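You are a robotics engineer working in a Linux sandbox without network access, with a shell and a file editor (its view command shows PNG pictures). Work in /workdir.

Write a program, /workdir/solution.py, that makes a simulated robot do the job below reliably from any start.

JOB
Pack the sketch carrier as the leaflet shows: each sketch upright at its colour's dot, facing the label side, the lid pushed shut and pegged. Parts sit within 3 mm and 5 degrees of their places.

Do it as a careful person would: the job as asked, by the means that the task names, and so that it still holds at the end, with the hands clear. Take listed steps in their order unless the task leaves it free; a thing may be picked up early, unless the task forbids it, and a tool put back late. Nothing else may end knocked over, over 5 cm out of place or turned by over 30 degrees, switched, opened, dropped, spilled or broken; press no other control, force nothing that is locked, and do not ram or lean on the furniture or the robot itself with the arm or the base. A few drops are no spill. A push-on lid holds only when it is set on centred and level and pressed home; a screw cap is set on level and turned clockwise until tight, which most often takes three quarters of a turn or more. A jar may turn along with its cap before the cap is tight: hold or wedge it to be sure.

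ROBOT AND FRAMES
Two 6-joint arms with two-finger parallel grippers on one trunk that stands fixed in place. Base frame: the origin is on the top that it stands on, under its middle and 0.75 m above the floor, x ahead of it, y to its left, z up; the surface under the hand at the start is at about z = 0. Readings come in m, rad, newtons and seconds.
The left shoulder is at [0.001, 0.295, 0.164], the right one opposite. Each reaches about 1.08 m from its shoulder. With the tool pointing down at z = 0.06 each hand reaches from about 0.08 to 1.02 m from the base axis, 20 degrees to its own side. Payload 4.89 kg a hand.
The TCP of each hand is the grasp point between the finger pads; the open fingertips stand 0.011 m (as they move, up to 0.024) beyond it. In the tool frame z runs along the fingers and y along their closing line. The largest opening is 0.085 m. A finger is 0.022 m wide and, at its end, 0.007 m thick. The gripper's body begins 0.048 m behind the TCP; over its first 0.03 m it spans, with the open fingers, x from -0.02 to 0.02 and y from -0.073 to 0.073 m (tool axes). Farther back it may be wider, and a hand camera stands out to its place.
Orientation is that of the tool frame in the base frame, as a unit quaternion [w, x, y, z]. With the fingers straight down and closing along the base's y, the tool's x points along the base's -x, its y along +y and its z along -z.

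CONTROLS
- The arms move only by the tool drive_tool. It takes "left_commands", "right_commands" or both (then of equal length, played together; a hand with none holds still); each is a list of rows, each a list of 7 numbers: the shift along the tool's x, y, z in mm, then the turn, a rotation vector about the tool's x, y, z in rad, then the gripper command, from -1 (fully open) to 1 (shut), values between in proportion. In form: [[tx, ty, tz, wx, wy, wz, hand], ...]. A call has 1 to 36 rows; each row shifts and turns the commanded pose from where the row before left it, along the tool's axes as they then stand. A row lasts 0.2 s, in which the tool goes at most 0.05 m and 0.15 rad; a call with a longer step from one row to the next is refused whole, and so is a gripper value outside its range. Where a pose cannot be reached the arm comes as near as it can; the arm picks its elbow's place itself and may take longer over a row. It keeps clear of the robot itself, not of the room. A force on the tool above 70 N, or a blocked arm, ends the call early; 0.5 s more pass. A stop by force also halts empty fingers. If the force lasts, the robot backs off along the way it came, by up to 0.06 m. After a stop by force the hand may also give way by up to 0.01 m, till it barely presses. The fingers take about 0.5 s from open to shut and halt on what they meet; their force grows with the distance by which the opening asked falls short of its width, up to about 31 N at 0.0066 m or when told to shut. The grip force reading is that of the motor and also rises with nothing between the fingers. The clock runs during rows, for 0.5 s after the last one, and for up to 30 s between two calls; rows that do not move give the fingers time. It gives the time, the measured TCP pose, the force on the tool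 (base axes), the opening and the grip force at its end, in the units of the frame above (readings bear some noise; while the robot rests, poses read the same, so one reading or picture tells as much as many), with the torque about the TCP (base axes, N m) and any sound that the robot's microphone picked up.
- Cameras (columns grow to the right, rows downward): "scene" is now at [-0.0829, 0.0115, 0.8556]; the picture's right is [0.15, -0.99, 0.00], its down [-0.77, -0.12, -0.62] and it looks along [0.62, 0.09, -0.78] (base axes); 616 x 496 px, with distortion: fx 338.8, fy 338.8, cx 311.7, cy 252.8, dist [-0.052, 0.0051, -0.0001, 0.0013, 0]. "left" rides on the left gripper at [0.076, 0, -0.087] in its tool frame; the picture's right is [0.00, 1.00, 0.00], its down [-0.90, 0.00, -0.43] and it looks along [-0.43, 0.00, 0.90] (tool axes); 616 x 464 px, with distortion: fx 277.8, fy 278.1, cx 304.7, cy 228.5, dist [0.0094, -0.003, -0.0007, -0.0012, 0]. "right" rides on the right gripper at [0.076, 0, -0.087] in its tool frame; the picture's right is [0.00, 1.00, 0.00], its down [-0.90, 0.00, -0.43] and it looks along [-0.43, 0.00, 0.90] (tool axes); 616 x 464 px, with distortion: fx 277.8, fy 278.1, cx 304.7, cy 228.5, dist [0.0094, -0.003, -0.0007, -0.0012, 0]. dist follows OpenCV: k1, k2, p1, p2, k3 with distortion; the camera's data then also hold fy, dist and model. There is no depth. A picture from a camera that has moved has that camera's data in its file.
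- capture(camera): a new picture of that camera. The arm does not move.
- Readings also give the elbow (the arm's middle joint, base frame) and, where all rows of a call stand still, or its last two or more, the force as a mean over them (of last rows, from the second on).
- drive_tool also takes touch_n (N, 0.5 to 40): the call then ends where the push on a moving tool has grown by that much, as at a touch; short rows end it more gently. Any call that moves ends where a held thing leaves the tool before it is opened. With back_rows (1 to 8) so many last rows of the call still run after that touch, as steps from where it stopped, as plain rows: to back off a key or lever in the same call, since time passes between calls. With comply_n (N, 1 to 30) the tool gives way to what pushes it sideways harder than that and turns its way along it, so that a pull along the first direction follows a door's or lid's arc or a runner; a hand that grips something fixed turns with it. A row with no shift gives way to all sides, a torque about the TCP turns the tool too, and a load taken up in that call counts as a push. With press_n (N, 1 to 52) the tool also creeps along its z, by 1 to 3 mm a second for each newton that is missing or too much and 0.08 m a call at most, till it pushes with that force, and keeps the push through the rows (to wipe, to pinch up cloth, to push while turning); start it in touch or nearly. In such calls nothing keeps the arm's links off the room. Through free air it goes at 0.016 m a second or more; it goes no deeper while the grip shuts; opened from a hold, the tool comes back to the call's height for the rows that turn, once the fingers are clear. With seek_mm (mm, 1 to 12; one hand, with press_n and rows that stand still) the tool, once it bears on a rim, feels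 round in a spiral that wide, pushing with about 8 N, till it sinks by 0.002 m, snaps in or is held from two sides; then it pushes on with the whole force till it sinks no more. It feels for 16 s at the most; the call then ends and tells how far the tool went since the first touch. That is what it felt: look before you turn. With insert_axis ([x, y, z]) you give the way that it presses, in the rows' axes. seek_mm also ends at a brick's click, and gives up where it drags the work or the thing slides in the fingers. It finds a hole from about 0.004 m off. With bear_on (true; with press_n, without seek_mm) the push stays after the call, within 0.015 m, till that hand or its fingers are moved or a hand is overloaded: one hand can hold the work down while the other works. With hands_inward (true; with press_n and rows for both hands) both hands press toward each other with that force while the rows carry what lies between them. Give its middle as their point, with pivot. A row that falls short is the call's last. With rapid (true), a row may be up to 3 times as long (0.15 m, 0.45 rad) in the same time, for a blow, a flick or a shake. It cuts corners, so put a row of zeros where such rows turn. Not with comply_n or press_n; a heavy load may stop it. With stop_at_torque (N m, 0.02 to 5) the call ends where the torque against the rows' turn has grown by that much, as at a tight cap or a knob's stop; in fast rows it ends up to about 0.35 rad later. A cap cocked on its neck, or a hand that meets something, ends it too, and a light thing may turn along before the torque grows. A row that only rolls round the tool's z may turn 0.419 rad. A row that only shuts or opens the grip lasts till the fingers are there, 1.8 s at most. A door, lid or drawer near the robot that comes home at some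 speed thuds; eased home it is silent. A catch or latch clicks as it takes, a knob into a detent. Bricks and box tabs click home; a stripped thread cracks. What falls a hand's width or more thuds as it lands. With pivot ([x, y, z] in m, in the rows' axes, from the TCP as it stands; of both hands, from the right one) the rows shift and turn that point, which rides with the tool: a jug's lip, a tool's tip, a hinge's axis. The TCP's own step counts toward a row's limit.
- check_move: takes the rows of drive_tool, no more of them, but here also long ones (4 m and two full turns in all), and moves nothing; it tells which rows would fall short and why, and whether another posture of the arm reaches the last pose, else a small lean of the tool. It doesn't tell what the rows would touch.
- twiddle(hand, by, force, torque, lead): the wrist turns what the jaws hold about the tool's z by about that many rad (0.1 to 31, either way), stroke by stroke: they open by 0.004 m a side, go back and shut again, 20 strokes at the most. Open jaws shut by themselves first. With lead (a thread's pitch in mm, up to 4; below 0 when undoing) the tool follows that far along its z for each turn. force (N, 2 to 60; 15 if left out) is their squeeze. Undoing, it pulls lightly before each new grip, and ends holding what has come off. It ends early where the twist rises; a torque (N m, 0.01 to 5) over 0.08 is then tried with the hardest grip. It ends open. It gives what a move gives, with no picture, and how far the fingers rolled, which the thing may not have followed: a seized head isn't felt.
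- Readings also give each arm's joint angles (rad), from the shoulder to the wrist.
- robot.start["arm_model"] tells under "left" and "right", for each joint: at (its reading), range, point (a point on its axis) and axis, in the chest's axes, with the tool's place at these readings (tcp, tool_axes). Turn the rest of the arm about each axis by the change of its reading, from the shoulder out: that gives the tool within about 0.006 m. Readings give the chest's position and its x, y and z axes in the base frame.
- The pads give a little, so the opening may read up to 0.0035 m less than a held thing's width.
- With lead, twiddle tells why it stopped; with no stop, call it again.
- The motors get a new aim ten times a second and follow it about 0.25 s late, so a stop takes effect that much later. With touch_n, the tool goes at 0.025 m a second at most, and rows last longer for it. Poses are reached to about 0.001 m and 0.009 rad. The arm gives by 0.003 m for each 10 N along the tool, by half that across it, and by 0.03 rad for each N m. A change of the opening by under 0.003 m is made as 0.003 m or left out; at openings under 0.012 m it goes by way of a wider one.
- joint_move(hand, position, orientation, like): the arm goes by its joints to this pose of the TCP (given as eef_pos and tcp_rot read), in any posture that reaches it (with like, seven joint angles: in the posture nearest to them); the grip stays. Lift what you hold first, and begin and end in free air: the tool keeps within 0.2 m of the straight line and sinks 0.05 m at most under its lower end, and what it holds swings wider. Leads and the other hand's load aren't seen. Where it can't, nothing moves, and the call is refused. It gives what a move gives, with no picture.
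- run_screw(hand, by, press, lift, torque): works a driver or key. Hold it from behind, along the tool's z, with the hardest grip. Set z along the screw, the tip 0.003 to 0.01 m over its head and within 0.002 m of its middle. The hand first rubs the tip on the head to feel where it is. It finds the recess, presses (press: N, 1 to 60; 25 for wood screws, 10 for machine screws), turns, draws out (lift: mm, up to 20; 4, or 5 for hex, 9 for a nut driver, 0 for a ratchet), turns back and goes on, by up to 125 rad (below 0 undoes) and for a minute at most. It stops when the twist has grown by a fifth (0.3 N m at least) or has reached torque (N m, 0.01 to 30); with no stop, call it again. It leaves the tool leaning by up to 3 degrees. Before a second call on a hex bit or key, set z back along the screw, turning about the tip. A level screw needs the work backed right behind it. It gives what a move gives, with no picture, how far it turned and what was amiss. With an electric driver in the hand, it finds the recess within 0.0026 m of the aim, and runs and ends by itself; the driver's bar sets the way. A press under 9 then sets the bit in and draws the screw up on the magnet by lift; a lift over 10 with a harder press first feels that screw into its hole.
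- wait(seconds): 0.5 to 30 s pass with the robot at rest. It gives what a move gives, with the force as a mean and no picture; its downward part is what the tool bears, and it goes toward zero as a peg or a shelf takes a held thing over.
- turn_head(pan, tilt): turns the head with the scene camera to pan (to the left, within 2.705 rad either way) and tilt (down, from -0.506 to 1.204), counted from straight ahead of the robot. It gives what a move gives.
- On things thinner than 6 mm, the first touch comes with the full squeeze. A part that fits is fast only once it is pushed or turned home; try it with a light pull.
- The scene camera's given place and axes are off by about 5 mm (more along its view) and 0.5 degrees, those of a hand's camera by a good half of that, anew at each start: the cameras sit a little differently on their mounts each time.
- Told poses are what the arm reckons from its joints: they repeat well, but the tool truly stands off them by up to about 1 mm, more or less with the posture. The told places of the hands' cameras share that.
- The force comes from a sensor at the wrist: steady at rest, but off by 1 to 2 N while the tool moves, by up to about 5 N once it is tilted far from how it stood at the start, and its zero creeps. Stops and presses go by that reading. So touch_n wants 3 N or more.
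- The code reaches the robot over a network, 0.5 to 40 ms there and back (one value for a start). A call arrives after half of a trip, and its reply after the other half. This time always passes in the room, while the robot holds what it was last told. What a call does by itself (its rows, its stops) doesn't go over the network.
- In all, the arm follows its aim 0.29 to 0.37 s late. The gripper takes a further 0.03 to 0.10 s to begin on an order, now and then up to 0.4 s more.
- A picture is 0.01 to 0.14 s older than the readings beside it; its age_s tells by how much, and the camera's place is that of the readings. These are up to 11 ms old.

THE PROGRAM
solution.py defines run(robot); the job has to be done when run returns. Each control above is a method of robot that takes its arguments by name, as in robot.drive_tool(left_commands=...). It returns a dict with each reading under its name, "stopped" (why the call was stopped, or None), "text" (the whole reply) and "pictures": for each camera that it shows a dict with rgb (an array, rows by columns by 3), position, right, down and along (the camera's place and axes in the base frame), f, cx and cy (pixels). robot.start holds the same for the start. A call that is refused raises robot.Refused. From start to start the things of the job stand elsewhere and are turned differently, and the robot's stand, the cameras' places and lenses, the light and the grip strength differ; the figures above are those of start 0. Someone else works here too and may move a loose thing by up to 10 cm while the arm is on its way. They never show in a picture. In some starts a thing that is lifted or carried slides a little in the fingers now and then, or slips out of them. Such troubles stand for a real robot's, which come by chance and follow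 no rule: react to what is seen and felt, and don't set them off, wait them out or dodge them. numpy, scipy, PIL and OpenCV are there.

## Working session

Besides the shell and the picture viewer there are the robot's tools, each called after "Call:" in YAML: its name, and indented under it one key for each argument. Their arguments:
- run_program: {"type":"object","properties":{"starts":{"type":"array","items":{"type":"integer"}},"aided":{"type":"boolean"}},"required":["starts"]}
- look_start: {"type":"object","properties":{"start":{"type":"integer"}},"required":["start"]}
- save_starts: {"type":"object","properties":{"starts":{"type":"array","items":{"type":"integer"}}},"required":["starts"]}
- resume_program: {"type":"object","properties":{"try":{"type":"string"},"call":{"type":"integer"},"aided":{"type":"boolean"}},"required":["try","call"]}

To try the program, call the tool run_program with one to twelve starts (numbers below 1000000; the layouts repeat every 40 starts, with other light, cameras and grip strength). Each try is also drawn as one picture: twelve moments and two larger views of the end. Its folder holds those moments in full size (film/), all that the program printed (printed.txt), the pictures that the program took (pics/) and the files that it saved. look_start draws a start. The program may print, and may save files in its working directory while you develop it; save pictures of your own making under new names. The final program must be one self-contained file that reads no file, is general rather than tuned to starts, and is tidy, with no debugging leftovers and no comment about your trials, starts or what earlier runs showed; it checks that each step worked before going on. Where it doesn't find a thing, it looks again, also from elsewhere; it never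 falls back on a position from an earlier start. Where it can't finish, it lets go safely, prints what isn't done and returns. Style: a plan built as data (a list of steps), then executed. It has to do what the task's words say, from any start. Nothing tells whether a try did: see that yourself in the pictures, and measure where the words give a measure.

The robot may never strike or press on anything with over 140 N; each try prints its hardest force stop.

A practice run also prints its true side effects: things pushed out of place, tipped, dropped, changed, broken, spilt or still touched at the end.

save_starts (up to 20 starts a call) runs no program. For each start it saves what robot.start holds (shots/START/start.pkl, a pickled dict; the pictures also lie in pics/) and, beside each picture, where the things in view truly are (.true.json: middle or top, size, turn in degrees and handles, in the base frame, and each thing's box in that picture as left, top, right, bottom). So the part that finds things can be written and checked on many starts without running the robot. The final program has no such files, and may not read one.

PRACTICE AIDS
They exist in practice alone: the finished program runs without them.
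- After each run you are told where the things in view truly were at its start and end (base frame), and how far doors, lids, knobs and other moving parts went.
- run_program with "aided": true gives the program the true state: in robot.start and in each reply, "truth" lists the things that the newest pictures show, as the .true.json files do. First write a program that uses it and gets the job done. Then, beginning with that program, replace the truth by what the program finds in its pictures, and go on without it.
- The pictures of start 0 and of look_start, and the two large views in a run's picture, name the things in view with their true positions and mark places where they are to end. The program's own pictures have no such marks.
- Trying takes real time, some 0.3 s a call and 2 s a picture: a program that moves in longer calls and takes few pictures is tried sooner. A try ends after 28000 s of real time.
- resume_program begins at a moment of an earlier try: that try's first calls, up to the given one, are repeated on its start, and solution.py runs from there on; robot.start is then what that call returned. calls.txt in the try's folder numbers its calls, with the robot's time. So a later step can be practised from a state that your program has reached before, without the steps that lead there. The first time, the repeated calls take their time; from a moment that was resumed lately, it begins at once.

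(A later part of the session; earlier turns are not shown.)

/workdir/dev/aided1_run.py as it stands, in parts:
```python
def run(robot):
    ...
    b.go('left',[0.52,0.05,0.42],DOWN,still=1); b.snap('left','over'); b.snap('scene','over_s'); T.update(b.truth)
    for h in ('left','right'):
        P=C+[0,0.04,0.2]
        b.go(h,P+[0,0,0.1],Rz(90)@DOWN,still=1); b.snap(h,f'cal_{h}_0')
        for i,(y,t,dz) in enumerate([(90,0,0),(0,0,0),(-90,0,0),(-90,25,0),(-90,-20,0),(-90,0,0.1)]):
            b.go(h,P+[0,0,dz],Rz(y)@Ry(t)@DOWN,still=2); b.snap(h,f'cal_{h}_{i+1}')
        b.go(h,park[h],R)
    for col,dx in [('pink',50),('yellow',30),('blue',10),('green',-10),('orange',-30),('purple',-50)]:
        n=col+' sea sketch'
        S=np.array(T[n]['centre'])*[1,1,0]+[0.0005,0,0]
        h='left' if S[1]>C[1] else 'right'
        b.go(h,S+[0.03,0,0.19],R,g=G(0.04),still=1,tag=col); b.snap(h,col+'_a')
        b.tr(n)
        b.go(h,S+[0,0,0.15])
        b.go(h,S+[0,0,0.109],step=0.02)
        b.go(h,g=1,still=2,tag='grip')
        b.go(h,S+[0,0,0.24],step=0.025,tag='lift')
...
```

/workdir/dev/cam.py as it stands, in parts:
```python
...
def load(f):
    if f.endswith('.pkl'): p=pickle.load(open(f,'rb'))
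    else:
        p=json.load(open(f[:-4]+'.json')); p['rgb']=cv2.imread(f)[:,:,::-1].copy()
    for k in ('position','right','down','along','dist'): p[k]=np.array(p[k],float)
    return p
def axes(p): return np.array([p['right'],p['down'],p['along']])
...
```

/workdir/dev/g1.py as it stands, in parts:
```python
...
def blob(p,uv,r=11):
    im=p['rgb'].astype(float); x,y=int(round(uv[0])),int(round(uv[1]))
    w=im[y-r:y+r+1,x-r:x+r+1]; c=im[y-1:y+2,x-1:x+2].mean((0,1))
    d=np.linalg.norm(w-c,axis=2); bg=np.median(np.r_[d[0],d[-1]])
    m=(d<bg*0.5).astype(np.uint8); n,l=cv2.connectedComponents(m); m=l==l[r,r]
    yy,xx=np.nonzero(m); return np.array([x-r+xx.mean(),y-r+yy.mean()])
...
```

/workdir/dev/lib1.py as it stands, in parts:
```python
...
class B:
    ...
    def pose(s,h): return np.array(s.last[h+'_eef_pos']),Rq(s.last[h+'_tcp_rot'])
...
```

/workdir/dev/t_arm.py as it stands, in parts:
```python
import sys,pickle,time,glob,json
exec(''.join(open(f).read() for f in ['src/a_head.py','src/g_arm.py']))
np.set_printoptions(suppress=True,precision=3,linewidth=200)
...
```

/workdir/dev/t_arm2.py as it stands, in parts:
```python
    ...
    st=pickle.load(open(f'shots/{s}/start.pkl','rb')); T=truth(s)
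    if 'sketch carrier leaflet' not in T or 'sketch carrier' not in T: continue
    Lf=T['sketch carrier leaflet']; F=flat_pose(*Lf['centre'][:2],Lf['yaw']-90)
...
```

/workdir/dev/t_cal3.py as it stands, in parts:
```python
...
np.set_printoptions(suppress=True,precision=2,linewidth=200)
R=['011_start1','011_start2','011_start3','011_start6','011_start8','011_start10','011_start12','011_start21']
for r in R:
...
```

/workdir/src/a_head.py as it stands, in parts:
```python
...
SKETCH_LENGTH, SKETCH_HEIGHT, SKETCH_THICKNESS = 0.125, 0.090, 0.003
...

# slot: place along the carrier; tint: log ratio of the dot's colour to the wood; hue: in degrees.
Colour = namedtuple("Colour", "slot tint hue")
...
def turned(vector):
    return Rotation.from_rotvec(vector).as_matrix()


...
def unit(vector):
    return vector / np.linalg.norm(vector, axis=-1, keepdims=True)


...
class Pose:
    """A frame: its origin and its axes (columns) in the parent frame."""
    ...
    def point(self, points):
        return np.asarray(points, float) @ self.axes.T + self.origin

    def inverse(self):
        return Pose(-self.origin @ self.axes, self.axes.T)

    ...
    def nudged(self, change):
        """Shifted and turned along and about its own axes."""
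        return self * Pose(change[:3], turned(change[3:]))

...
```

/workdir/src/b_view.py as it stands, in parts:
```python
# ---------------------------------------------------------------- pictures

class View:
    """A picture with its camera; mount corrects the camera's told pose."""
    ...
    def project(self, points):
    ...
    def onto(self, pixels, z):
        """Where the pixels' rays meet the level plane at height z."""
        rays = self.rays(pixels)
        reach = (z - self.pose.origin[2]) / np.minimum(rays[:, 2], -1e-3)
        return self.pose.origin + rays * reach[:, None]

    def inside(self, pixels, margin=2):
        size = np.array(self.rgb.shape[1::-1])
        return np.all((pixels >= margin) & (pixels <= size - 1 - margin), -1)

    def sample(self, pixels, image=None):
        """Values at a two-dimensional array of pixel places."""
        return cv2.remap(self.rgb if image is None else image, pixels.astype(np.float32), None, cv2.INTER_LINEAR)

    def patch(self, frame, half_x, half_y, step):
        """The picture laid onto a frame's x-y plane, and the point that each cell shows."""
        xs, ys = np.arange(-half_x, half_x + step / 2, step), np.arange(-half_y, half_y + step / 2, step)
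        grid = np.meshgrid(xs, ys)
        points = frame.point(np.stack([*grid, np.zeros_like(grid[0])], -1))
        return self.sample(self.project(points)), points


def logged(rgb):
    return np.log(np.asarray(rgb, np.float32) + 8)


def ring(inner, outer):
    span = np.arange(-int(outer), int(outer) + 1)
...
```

```bash
cd /workdir; cat > dev/common.py <<'E'
import sys,pickle,time,glob,json,os
exec(''.join(open(f).read() for f in sorted(glob.glob('/workdir/src/[a-g]_*.py'))))
np.set_printoptions(suppress=True,precision=2,linewidth=220)
MOUNTS=pickle.load(open('/workdir/dev/mounts.pkl','rb'))
RUNS=['011_start1','011_start2','011_start3','011_start6','011_start8','011_start10','011_start12','011_start21']
def tdict(l): return {t['name'].replace(' sea sketch','').replace('sketch carrier ','').replace('sketch ','').replace('sliding ','').replace('locking ',''):t for t in l or []}
def truth(s):
    T={}
    for f in glob.glob(f'/workdir/shots/{s}/pics/*.true.json'):
        d=json.load(open(f)); d=d if isinstance(d,list) else d.get('things',d.get('truth'))
        T.update(tdict(d))
    return T
def shot(s,cam): return View(pickle.load(open(f'/workdir/shots/{s}/start.pkl','rb'))['pictures'][cam])
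def pic(r,n,h=None):
    p=pickle.load(open(f'/workdir/runs/{r}/{n}.pkl','rb'))
    v=View(p,MOUNTS[r,h]) if h else View(p); v.p=p
    return v,tdict(p['truth'])
def mont(ims,cols,f='/workdir/dev/m.png',scale=1):
    ims=[np.clip(i,0,255).astype(np.uint8) for i in ims]; ims=[i if i.ndim==3 else np.dstack([i]*3) for i in ims]
    H=max(i.shape[0] for i in ims); W=max(i.shape[1] for i in ims)
    ims=[np.pad(i,((0,H-i.shape[0]),(0,W-i.shape[1]),(0,0))) for i in ims]
    ims+=[np.zeros_like(ims[0])]*(-len(ims)%cols)
    im=np.vstack([np.hstack(ims[i:i+cols]) for i in range(0,len(ims),cols)])
    cv2.imwrite(f,cv2.resize(im,None,fx=scale,fy=scale,interpolation=cv2.INTER_CUBIC if scale>1 else cv2.INTER_AREA)[:,:,::-1])
E
cat > dev/t_col.py <<'E'
exec(open('dev/common.py').read())
from collections import defaultdict
D=defaultdict(list)
def add(k,v,P):
    uv=v.project(np.array(P))
    if not v.inside(uv,4).all(): return
    c=np.median(v.sample(uv[None])[0],0); D[k].append(cv2.cvtColor(c[None,None].astype(np.float32)/255,cv2.COLOR_RGB2HSV)[0,0])
views=[('s',shot(s,'scene'),truth(s)) for s in range(40) if s!=18]+[('h',shot(s,c),truth(s)) for s in range(40) if s!=18 for c in ('left','right')]
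for kind,v,T in views:
    for n in COLOURS:
        if n not in T: continue
        c=np.array(T[n]['centre'])
        if v.pose.origin[0]>c[0]-0.12: continue
        if kind=='h' and v.project(c)[1]>250: continue
        add((n,kind),v,[c+[0,y,z] for y in (-.03,0,.03) for z in (0,.02)])
        add(('stand',kind),v,[c+[-0.009,y,-0.031] for y in (-.02,0,.02)])
for k in sorted(D):
    a=np.array(D[k]); print(k,len(a),'H',np.percentile(a[:,0],[0,5,15,50,85,95,100]).round(),'S',np.percentile(a[:,1],[0,5,15,50,85,100]),'V',np.percentile(a[:,2],[0,5,50,100]))
E
python3 dev/t_col.py
```

```text
('blue', 'h') 3 H [213. 213. 214. 215. 217. 218. 219.] S [0.38 0.4  0.43 0.54 0.56 0.57] V [0.45 0.45 0.47 0.48]
('blue', 's') 39 H [209. 211. 212. 214. 215. 215. 216.] S [0.5  0.54 0.57 0.62 0.65 0.72] V [0.26 0.31 0.41 0.51]
('green', 'h') 18 H [103. 106. 111. 121. 126. 128. 130.] S [0.36 0.4  0.41 0.43 0.45 0.48] V [0.24 0.27 0.33 0.45]
('green', 's') 39 H [107. 113. 121. 125. 131. 136. 138.] S [0.4  0.45 0.46 0.5  0.52 0.57] V [0.24 0.25 0.31 0.35]
('orange', 'h') 28 H [18. 18. 19. 20. 21. 21. 22.] S [0.7  0.74 0.76 0.79 0.82 0.85] V [0.44 0.49 0.61 1.  ]
('orange', 's') 39 H [19. 19. 20. 21. 22. 22. 23.] S [0.8  0.82 0.82 0.84 0.86 0.89] V [0.41 0.43 0.63 0.74]
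('pink', 'h') 26 H [338. 340. 341. 345. 351. 354. 354.] S [0.38 0.39 0.41 0.45 0.47 0.52] V [0.45 0.46 0.59 0.76]
('pink', 's') 39 H [332. 336. 339. 346. 349. 351. 354.] S [0.42 0.44 0.45 0.47 0.49 0.51] V [0.37 0.38 0.56 0.65]
('purple', 'h') 14 H [267. 267. 270. 277. 284. 287. 291.] S [0.39 0.4  0.41 0.46 0.51 0.52] V [0.29 0.29 0.33 0.4 ]
('purple', 's') 39 H [260. 265. 269. 275. 280. 289. 305.] S [0.34 0.42 0.46 0.5  0.53 0.56] V [0.25 0.25 0.32 0.39]
('stand', 'h') 96 H [ 7. 25. 27. 30. 32. 33. 35.] S [0.37 0.5  0.52 0.57 0.61 0.68] V [0.23 0.35 0.49 0.82]
('stand', 's') 234 H [  5.  22.  27.  31.  36. 158. 358.] S [0.09 0.28 0.43 0.54 0.61 0.85] V [0.23 0.27 0.41 0.71]
('yellow', 'h') 2 H [46. 46. 46. 46. 46. 46. 46.] S [0.74 0.74 0.75 0.78 0.82 0.83] V [0.49 0.49 0.56 0.62]
('yellow', 's') 39 H [41. 43. 43. 45. 47. 48. 51.] S [0.69 0.78 0.8  0.82 0.84 0.86] V [0.41 0.46 0.56 0.65]
```

```bash
cd /workdir; python3 - <<'E'
import re
s=open('src/a_head.py').read()
a=s.index('# slot: place'); b=s.index('UP = np')
s=s[:a]+'''# A paint is a list of (lowest hue, highest hue, least saturation), hues in degrees.
# slot: place along the carrier; tint: log ratio of the dot's colour to that of the wood.
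Colour = namedtuple("Colour", "slot tint paint")
COLOURS = {
    "pink": Colour(0.050, (0.12, -0.22, 0.41), [(315, 361, 0.22)]),
    "yellow": Colour(0.030, (0.14, 0.21, -0.52), [(39, 72, 0.64), (49, 72, 0.42)]),
    "blue": Colour(0.010, (-1.12, -0.29, 0.58), [(198, 235, 0.3)]),
    "green": Colour(-0.010, (-0.96, -0.12, -0.16), [(88, 165, 0.24)]),
    "orange": Colour(-0.030, (0.12, -0.33, -0.82), [(13, 26, 0.67)]),
    "purple": Colour(-0.050, (-0.54, -0.71, 0.35), [(245, 312, 0.24)]),
}

'''+s[b:]
open('src/a_head.py','w').write(s)
s=open('src/b_view.py').read()
s=s.replace('''        return self.sample(self.project(points)), points

''','''        return self.sample(self.project(points)), points

    def painted(self, paint):
        """Which pixels have one of a paint's colours."""
        hue, saturation, value = cv2.split(cv2.cvtColor(cv2.GaussianBlur(self.rgb, (0, 0), 0.7), cv2.COLOR_RGB2HSV))
        return np.any([(hue >= low) & (hue <= high) & (saturation >= least) for low, high, least in paint], 0) & (value > 35)

''')
s+='''def blobs(mask, least, bridge=3):
    """The convex outline and the pixel count of each patch of a mask, the largest first."""
    joined = cv2.morphologyEx(mask.astype(np.uint8), cv2.MORPH_CLOSE, np.ones((bridge, bridge)))
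    joined = cv2.morphologyEx(joined, cv2.MORPH_OPEN, np.ones((2, 2)), anchor=(0, 0))
    contours, _ = cv2.findContours(joined, cv2.RETR_EXTERNAL, cv2.CHAIN_APPROX_SIMPLE)
    found = [(cv2.convexHull(contour)[:, 0].astype(np.float32), cv2.contourArea(contour)) for contour in contours]
    return sorted((blob for blob in found if blob[1] >= least), key=lambda blob: -blob[1])


def largest_quad(outline):
    corners = cv2.approxPolyDP(outline, 0.006 * cv2.arcLength(outline, True), True)[:, 0]
    quads = [np.array(quad) for quad in itertools.combinations(corners, 4)]
    return max(quads, key=cv2.contourArea) if quads else None


def rectangle_poses(view, quad, half_x, half_y):
    """The poses in which a rectangle would look like the quad."""
    model = np.array([[-half_x, -half_y, 0], [half_x, -half_y, 0], [half_x, half_y, 0], [-half_x, half_y, 0]])
    rays = view.rays(quad) @ view.pose.axes
    poses = []
    for first in (0, 1):
        seen = np.roll(rays[:, :2] / rays[:, 2:], first, 0)
        _, turns, shifts, _ = cv2.solvePnPGeneric(model, seen, np.eye(3), None, flags=cv2.SOLVEPNP_IPPE)
        for turn, shift in zip(turns, shifts):
            if np.isfinite(turn).all() and np.isfinite(shift).all():
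                pose = view.pose * Pose(shift.ravel(), turned(turn.ravel()))
                poses.append((np.abs(view.project(pose.point(model)) - np.roll(quad, first, 0)).max(), pose))
    return sorted(poses, key=lambda entry: entry[0])


def box_edges(half, eye, spacing, centre=(0, 0, 0)):
    """Points on those edges of a box that show from eye, and the edges' directions; all in its frame."""
    half, eye = np.array(half), eye - centre
    points, directions = [], []
    for along in range(3):
        across = [axis for axis in range(3) if axis != along]
        count = int(2 * half[along] / spacing)
        for signs in itertools.product((-1, 1), repeat=2):
            if count >= 2 and np.any(eye[across] * signs > half[across]):
                edge = np.zeros((count, 3))
                edge[:, across] = half[across] * signs
                edge[:, along] = ((np.arange(count) + 0.5) * 2 / count - 1) * half[along]
                points.append(edge + centre)
                directions.append(np.tile(np.eye(3)[along], (count, 1)))
    return np.concatenate(points), np.concatenate(directions)


def edge_strengths(view, pose, edges, offsets):
    """How sharply the picture changes across each edge point, at offsets (pixels) to either side."""
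    points, directions = edges
    at = view.project(pose.point(points))
    along = unit(view.project(pose.point(points + 0.001 * directions)) - at + 1e-9)
    across = along[:, ::-1] * [1, -1]
    places = at[:, None] + across[:, None] * offsets[:, None]
    change = sum(view.sample(places + (slide * along + 0.7 * across)[:, None])
                 - view.sample(places + (slide * along - 0.7 * across)[:, None]) for slide in (-1.2, 0, 1.2))
    return at, across, np.linalg.norm(change, axis=2) / 3 * view.inside(at, 4)[:, None]


def fit_edges(view, pose, edges_from, freedom, reaches=(4, 2.5, 1.5), faint=12.0):
    """Moves a pose till its model's edges lie on the picture's; also tells what share of them shows.

    freedom is how far the pose may be off along and about its own axes.
    """
    freedom = np.array(freedom, float)
    for reach in reaches:
        edges = edges_from(pose.inverse().point(view.pose.origin))
        offsets = np.arange(-reach - 0.5, reach + 0.6, 0.5)
        at, across, strength = edge_strengths(view, pose, edges, offsets)
        left, middle, right = strength[:, :-2], strength[:, 1:-1], strength[:, 2:]
        ridge = np.minimum(middle / faint, 1 + middle / faint / 20) * (middle >= left) * (middle >= right)
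        best = (np.arange(len(at)), np.argmax(ridge * np.exp(-0.5 * (offsets[1:-1] / reach) ** 2), 1))
        bend = np.minimum(left[best] - 2 * middle[best] + right[best], -1e-6)
        found = offsets[1:-1][best[1]] + np.clip(0.25 * (left[best] - right[best]) / bend, -0.5, 0.5)
        weight = np.minimum(ridge[best], 1) ** 2

        def misses(change):
            moved = view.project(pose.nudged(change * freedom).point(edges[0])) - at
            return np.r_[weight * (np.sum(moved * across, 1) - found), 0.3 * change]

        pose = pose.nudged(least_squares(misses, np.zeros(6), loss="cauchy", f_scale=0.2 * reach, max_nfev=12).x * freedom)
    strength = edge_strengths(view, pose, edges, np.array([-1.5, 0, 1.5]))[2]
    sharp = strength[:, 1] - np.minimum(strength[:, 0], strength[:, 2])
    return pose, np.mean(np.clip(2 * sharp / faint, 0, 1) * (strength[:, 1] >= 0.8 * strength.max(1)))


'''
open('src/b_view.py','w').write(s)
E
cat > src/d_sketch.py <<'E'
# ---------------------------------------------------------------- finding the sketches
# A sketch's frame has its origin in its middle, x out of the painted face and z to the picture's top.

SKETCH_HALF = np.array([SKETCH_THICKNESS, SKETCH_LENGTH, SKETCH_HEIGHT]) / 2


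def sketch_edges(eye):
    return box_edges(SKETCH_HALF, eye, 0.005)


def sketch_guesses(view, name):
    """Rough poses of the patches that could be this sketch, the likeliest first, x toward the camera."""
    guesses = []
    for outline, area in blobs(view.painted(COLOURS[name].paint), 120, 5)[:8]:
        quad = largest_quad(outline)
        if quad is None or cv2.contourArea(quad) < 0.8 * area or area < 0.5 * cv2.contourArea(outline):
            continue
        size = cv2.arcLength(quad, True) / 4
        for miss, face in rectangle_poses(view, quad, SKETCH_HALF[1], SKETCH_HALF[2])[:3]:
            distance = np.linalg.norm(face.origin - view.pose.origin)
            height = abs(face.origin[2] - 0.06) / (0.06 + 0.12 * distance)
            if miss < 1.5 + 0.08 * size and height < 1:
                normal = face.axes[:, 2] * np.sign(face.axes[:, 2] @ (view.pose.origin - face.origin))
                top = face.axes[:, 1] * np.sign(face.axes[2, 1] + 1e-9)
                guesses.append((miss / size + 0.05 * height, Pose(face.origin, np.c_[normal, np.cross(top, normal), top])))
    return [pose for _, pose in sorted(guesses, key=lambda guess: guess[0])]


def face_of(view, sketch):
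    """The middle of the face that the camera sees, laid flat, the frame's top up."""
    side = np.sign(sketch.inverse().point(view.pose.origin)[0])
    face = sketch * Pose([side * SKETCH_HALF[0], 0, 0], [[0, 0, -side], [side, 0, 0], [0, -1, 0]])
    return view.patch(face, 0.056, 0.04, 0.002)[0]


def is_plain(face):
    image = logged(face[:26])
    detail = cv2.GaussianBlur(image, (0, 0), 1) - cv2.GaussianBlur(image, (0, 0), 4)
    return np.percentile(np.abs(detail).max(2), 80)


def is_upright(sketch):
    return sketch.axes[2, 2] > np.cos(np.radians(12))


def find_sketch(view, name, near):
    """The pose of a sketch that shows from close by, or None."""
    fits = []
    for guess in [guess for guess in sketch_guesses(view, name) if np.linalg.norm(guess.origin - near) < 0.15][:3]:
        for depth in (0, -SKETCH_THICKNESS):
            start = guess.nudged([depth, 0, 0, 0, 0, 0])
            fits.append(fit_edges(view, start, sketch_edges, [0.005] * 3 + [0.1] * 3, (7, 4, 2.5, 1.5)))
    if not fits:
        return None
    return max(fits, key=lambda fit: fit[1])


E
cat > dev/t_sk.py <<'E'
exec(open('dev/common.py').read())
for s in range(40):
    if s==18: continue
    v=shot(s,'scene'); T=truth(s); line=f'{s:2d} '
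    for n in COLOURS:
        g=sketch_guesses(v,n); c=np.array(T[n]['centre'])
        P=[v.onto(v.project(q.origin),0.056)[0] for q in g]
        line+=f'{n[0]}:'+','.join('%d'%(np.linalg.norm(p-c)*1000) for p in P).ljust(18)
    print(line)
for r in RUNS:
    for a,n,h in (('pink_a','orange','right'),('yellow_a','green','left'),('green_a','purple','left'),('pink_a','blue','right')):
        v,T=pic(r,a,h); c=np.array(T[n]['centre']); t=time.time()
        f=find_sketch(v,n,c)
        if f is None: print(r,n,None); continue
        p,sup=f; top=p.point([0,0,.045])
        print(r,n,(p.origin-c)*1000,'top',(top-c)*1000,'up',np.degrees(p.axes[:2,2]),'yaw %.1f sup %.2f plain %.3f t %.2f'%(p.yaw,sup,is_plain(face_of(v,p)),time.time()-t))
E
python3 dev/t_sk.py
```

```text
 0 p:5,5,6             y:19,19,17          b:5,7,5             g:20,19,22          o:6,8,6             p:18,20,17          
 1 p:21,23,20          y:18,16,17          b:17,17,19,1608,1609,1612g:20,22,20          o:21,20,22          p:22,20,22          
 2 p:9,10,9            y:12,11,14          b:7,7,9             g:12,11,14          o:8,9,8             p:12,13,11          
 3 p:17,18,17          y:18,16,17          b:857               g:15,15,17          o:19,20,19          p:17,17,15          
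 4 p:6,8               y:9,7,10            b:7,9,643,642,7,2023,2027,643g:8,7,10            o:6,8,7             p:9,8,11            
 5 p:19,18             y:10,10,8           b:                  g:10,8,11           o:20,21,19          p:13,11,14          
 6 p:5,3,6             y:3,4,3             b:5,3,635,6,635,636,958g:5,4,7             o:5,7,4             p:4,5,3             
 7 p:9,10,10           y:                  b:8,9               g:                  o:11,12             p:8                 
 8 p:                  y:7,8,7             b:2,1,512,0         g:7,7,6             o:5,6,3             p:9,10,8            
 9 p:21,23,19          y:11,13             b:18,17,722,723,20,506g:16,14,17          o:23,21,25          p:14,16,13          
10 p:18,16,20          y:17,18,20          b:16,17,707,707,707,865,1548,1544g:19,17,20          o:20,22,18          p:23,21,24          
11 p:31,31,30          y:27,28             b:775,775,776       g:29,27,29          o:24,25,24          p:29,30             
12 p:20,21             y:11,10,13          b:18,19,637,637,638,470g:9,11,8            o:21,23,20          p:12,14,15          
13 p:18,19,18          y:24,26,24          b:                  g:20,20,18          o:18,18,19          p:21,19,21          
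14 p:10,11,12          y:11,9,11           b:10,1640,1638,11,11,1635,1257,520,1252,1825g:12,11,14          o:11,10,11          p:12,11,14          
15 p:25,24,27          y:22,23,24          b:23,22,25          g:29,31,28          o:27,29,26          p:32,31,34          
16 p:7,5,9             y:5,4,7             b:677,678           g:6,4,7             o:9,10,7            p:10,9,12           
17 p:16,14             y:8,9,11            b:12,10,565,566,13  g:10,12,13          o:13,14,11          p:12,13,15          
19 p:5,3,7             y:5,4,7             b:3,2,5             g:9,7,10            o:3,5,2             p:7,9,5             
20 p:9,9,8             y:4,2,5             b:10,563,10,11,563,562g:8,6               o:13,12,15          p:12,10,8           
21 p:5,4               y:1,3,1             b:693,694,693       g:2,4,3             o:5,5,4             p:3,4,5             
22 p:14,16,12          y:15,15,13          b:12,10,13          g:13,15,12          o:16,14,17          p:17,18,15          
23 p:14,15,16          y:15,17,17          b:786               g:19,18,21          o:14,15,15          p:17,18,15          
24 p:10,12             y:12,10,13          b:471,9,616,11,616,471,7,618,471g:13,12,15          o:13,14,16          p:13,15,12          
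25 p:12,11             y:12,11,13          b:677,677           g:13,14,13          o:13,13,13          p:13,14,14          
26 p:17,19             y:24,25,23          b:16,18,15          g:27,26,29          o:19,18,21          p:28,30,26          
27 p:10,12             y:12,12,10          b:8,1226,1479,1476,1476,1223,10g:12,11,14          o:10,12             p:15,14,17          
28 p:4,5               y:12,12,11          b:5,6,7,582         g:13,12,13          o:8,8,8             p:12,13,14          
29 p:19,21,18          y:23,23,21          b:15,17,15          g:22,23,20          o:21,20,23          p:27,28,26          
30 p:16,17,17          y:19,19,18          b:16,17,16          g:18,17,17          o:19,19,20          p:22,21,23          
31 p:10,12,9           y:13,11,14          b:10,721,12,9,879,721,554,878,554,876g:12,14,10          o:8,10,7            p:14,16,12          
32 p:7,6,5             y:8,7,10            b:5,4,4,1691        g:7,9,6             o:4,3,5             p:8,10,7            
33 p:14,14,16          y:14,15,12          b:13,13,14          g:13,15,12          o:18,19,17          p:26,27             
34 p:19,21,18          y:19,18,21          b:16,18,15          g:18,20,17          o:19,18,21          p:21,23,19          
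35 p:20,22             y:18,19             b:757,406,405,403   g:21,19,22          o:23,25,22          p:23,24,21          
36 p:12,11,14          y:10,8,11           b:13,15,691,690,12,691g:13,13,11          o:14,14,16          p:13,13,11          
37 p:23,25             y:15,14,17          b:21,22,713,19      g:18,20,17          o:24,22,25          p:21,23,19          
38 p:22,24             y:27,25,28          b:19,21             g:31,30,33          o:26,28,25          p:33,35,31          
39 p:3,4               y:3,4,6             b:623,622,623       g:4,6,3             o:4,5,5             p:4,6,2             
011_start1 orange [ 2.42 -1.01  1.35] top [ 1.16 -0.33 46.33] up [-1.61  0.87] yaw 179.7 sup 0.89 plain 0.013 t 0.12
011_start1 green [2.32 0.42 1.48] top [ 1.04  1.08 46.46] up [-1.62  0.85] yaw 179.8 sup 0.89 plain 0.018 t 0.12
011_start1 purple [2.39 0.52 1.34] top [ 1.12  0.97 46.32] up [-1.61  0.57] yaw 179.9 sup 0.87 plain 0.014 t 0.08
011_start1 blue [-20.96 -14.13  -4.15] top [-5.3  1.6 35. ] up [19.94 20.04] yaw 5.6 sup 0.72 plain 0.105 t 0.09
011_start2 orange [ 2.57 -1.06  0.82] top [ 1.29 -0.4  45.8 ] up [-1.62  0.84] yaw 179.9 sup 0.90 plain 0.016 t 0.08
011_start2 green [ 1.47  0.32 -0.34] top [ 2.05  0.89 44.66] up [0.73 0.72] yaw 179.9 sup 0.90 plain 0.011 t 0.07
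011_start2 purple [ 1.66  0.54 -0.38] top [ 2.22  1.14 44.61] up [0.71 0.76] yaw 179.9 sup 0.90 plain 0.008 t 0.07
011_start2 blue None
011_start3 orange [-1.7  18.29  6.78] top [-1.38 63.27  5.76] up [ 0.4  57.28] yaw 179.8 sup 0.78 plain 0.024 t 0.09
011_start3 green [ 1.3  -1.16 -0.2 ] top [ 1.98 -0.78 44.79] up [0.86 0.48] yaw -179.9 sup 0.91 plain 0.014 t 0.14
011_start3 purple [ 1.52 -1.1  -0.56] top [ 2.21 -0.62 44.43] up [0.87 0.6 ] yaw -180.0 sup 0.88 plain 0.011 t 0.15
011_start3 blue [-0.46 -1.09 -1.61] top [ 0.84 -1.09 43.37] up [1.66 0.  ] yaw 0.4 sup 0.87 plain 0.176 t 0.13
011_start6 orange [ 0.84 -0.38 -0.69] top [ 1.43 -0.24 44.3 ] up [0.76 0.18] yaw -180.0 sup 0.93 plain 0.017 t 0.15
011_start6 green [ 3.53 -0.58  1.22] top [ 2.22 -0.13 46.2 ] up [-1.67  0.57] yaw -179.9 sup 0.88 plain 0.010 t 0.12
011_start6 purple [ 2.78 -0.21  2.32] top [ 1.35  0.28 47.29] up [-1.83  0.61] yaw -180.0 sup 0.87 plain 0.008 t 0.13
011_start6 blue [-13.23   8.95  15.39] top [-10.79 -35.89  18.21] up [  3.1 -57.1] yaw 1.0 sup 0.46 plain 0.104 t 0.12
011_start8 orange [ 1.88 -1.05  0.58] top [ 0.77 -0.51 45.56] up [-1.42  0.69] yaw 179.6 sup 0.90 plain 0.012 t 0.13
011_start8 green [ 2.87 -1.42  0.84] top [ 1.78 -0.77 45.82] up [-1.38  0.82] yaw 179.7 sup 0.89 plain 0.008 t 0.12
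011_start8 purple [ 1.7  -1.08 -0.38] top [ 2.39 -0.76 44.61] up [0.88 0.4 ] yaw 179.8 sup 0.92 plain 0.007 t 0.10
011_start8 blue [-20.93 -12.3   -3.2 ] top [-4.91  2.97 35.98] up [20.4  19.45] yaw 5.2 sup 0.79 plain 0.111 t 0.15
011_start10 orange [ 2.11 -2.12  1.02] top [ 0.92 -1.46 46.  ] up [-1.51  0.85] yaw 179.4 sup 0.89 plain 0.016 t 0.15
011_start10 green [ 1.35 -1.87 -0.1 ] top [ 1.9  -1.2  44.89] up [0.69 0.85] yaw 179.7 sup 0.92 plain 0.013 t 0.12
011_start10 purple [ 1.31 -1.89 -0.16] top [ 1.88 -1.14 44.83] up [0.73 0.96] yaw 179.7 sup 0.91 plain 0.012 t 0.14
011_start10 blue [-23.09 -15.53  -7.37] top [-8.17 -1.06 32.55] up [19.   18.42] yaw 5.7 sup 0.73 plain 0.121 t 0.17
011_start12 orange [2.16 0.14 1.49] top [ 0.79  0.42 46.47] up [-1.75  0.35] yaw 179.8 sup 0.88 plain 0.011 t 0.15
011_start12 green [ 0.28 -1.1  -0.24] top [ 0.89 -0.67 44.76] up [0.77 0.56] yaw 179.7 sup 0.91 plain 0.016 t 0.11
011_start12 purple [ 0.57 -1.1  -0.84] top [ 1.16 -0.62 44.16] up [0.75 0.61] yaw 179.6 sup 0.93 plain 0.015 t 0.14
011_start12 blue [-1.97 -0.18  0.69] top [ 2.64  0.08 45.45] up [5.87 0.33] yaw 0.4 sup 0.83 plain 0.175 t 0.15
011_start21 orange [ 2.45 -1.06  0.95] top [ 1.28 -0.4  45.93] up [-1.48  0.84] yaw 179.5 sup 0.89 plain 0.014 t 0.14
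011_start21 green [0.77 0.08 0.12] top [ 1.31  0.57 45.11] up [0.69 0.62] yaw 179.8 sup 0.94 plain 0.012 t 0.13
011_start21 purple [ 0.96 -0.28 -0.26] top [ 1.55  0.18 44.74] up [0.75 0.58] yaw 179.9 sup 0.89 plain 0.010 t 0.10
011_start21 blue [-0.31 -0.18 -1.45] top [ 0.92 -0.01 43.54] up [1.56 0.22] yaw -0.1 sup 0.88 plain 0.182 t 0.11
```

```bash
cd /workdir; cat > dev/t_sk2.py <<'E'
exec(open('dev/common.py').read())
ims=[]
for r,a,n,h in (('011_start3','pink_a','orange','right'),('011_start1','pink_a','blue','right'),('011_start2','pink_a','blue','right'),('011_start1','yellow_a','green','left'),('011_start10','green_a','yellow','left'),('011_start6','pink_a','blue','right')):
    v,T=pic(r,a,h); m=v.painted(COLOURS[n].paint); im=v.rgb.copy(); im[m]=im[m]*0.5+[127,0,127]
    c=v.project(np.array(T[n]['centre'])).astype(int); x0,y0=max(c[0]-90,0),max(c[1]-110,0)
    im=cv2.resize(im[y0:y0+220,x0:x0+180],None,fx=3,fy=3)
    tf=lambda q:((q-[x0,y0]+0.5)*3).astype(np.int32)
    for o,ar in blobs(m,120,5)[:3]:
        q=largest_quad(o)
        if q is not None: cv2.polylines(im,[tf(q)],True,(0,255,0),1)
    f=find_sketch(v,n,np.array(T[n]['centre']))
    if f:
        e=sketch_edges(f[0].inverse().point(v.pose.origin))[0]
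        for q in tf(v.project(f[0].point(e))): cv2.circle(im,tuple(map(int,q)),1,(255,255,255),-1)
    ims.append(im)
mont(ims,3)
E
python3 dev/t_sk2.py
```

```text
(no output)
```

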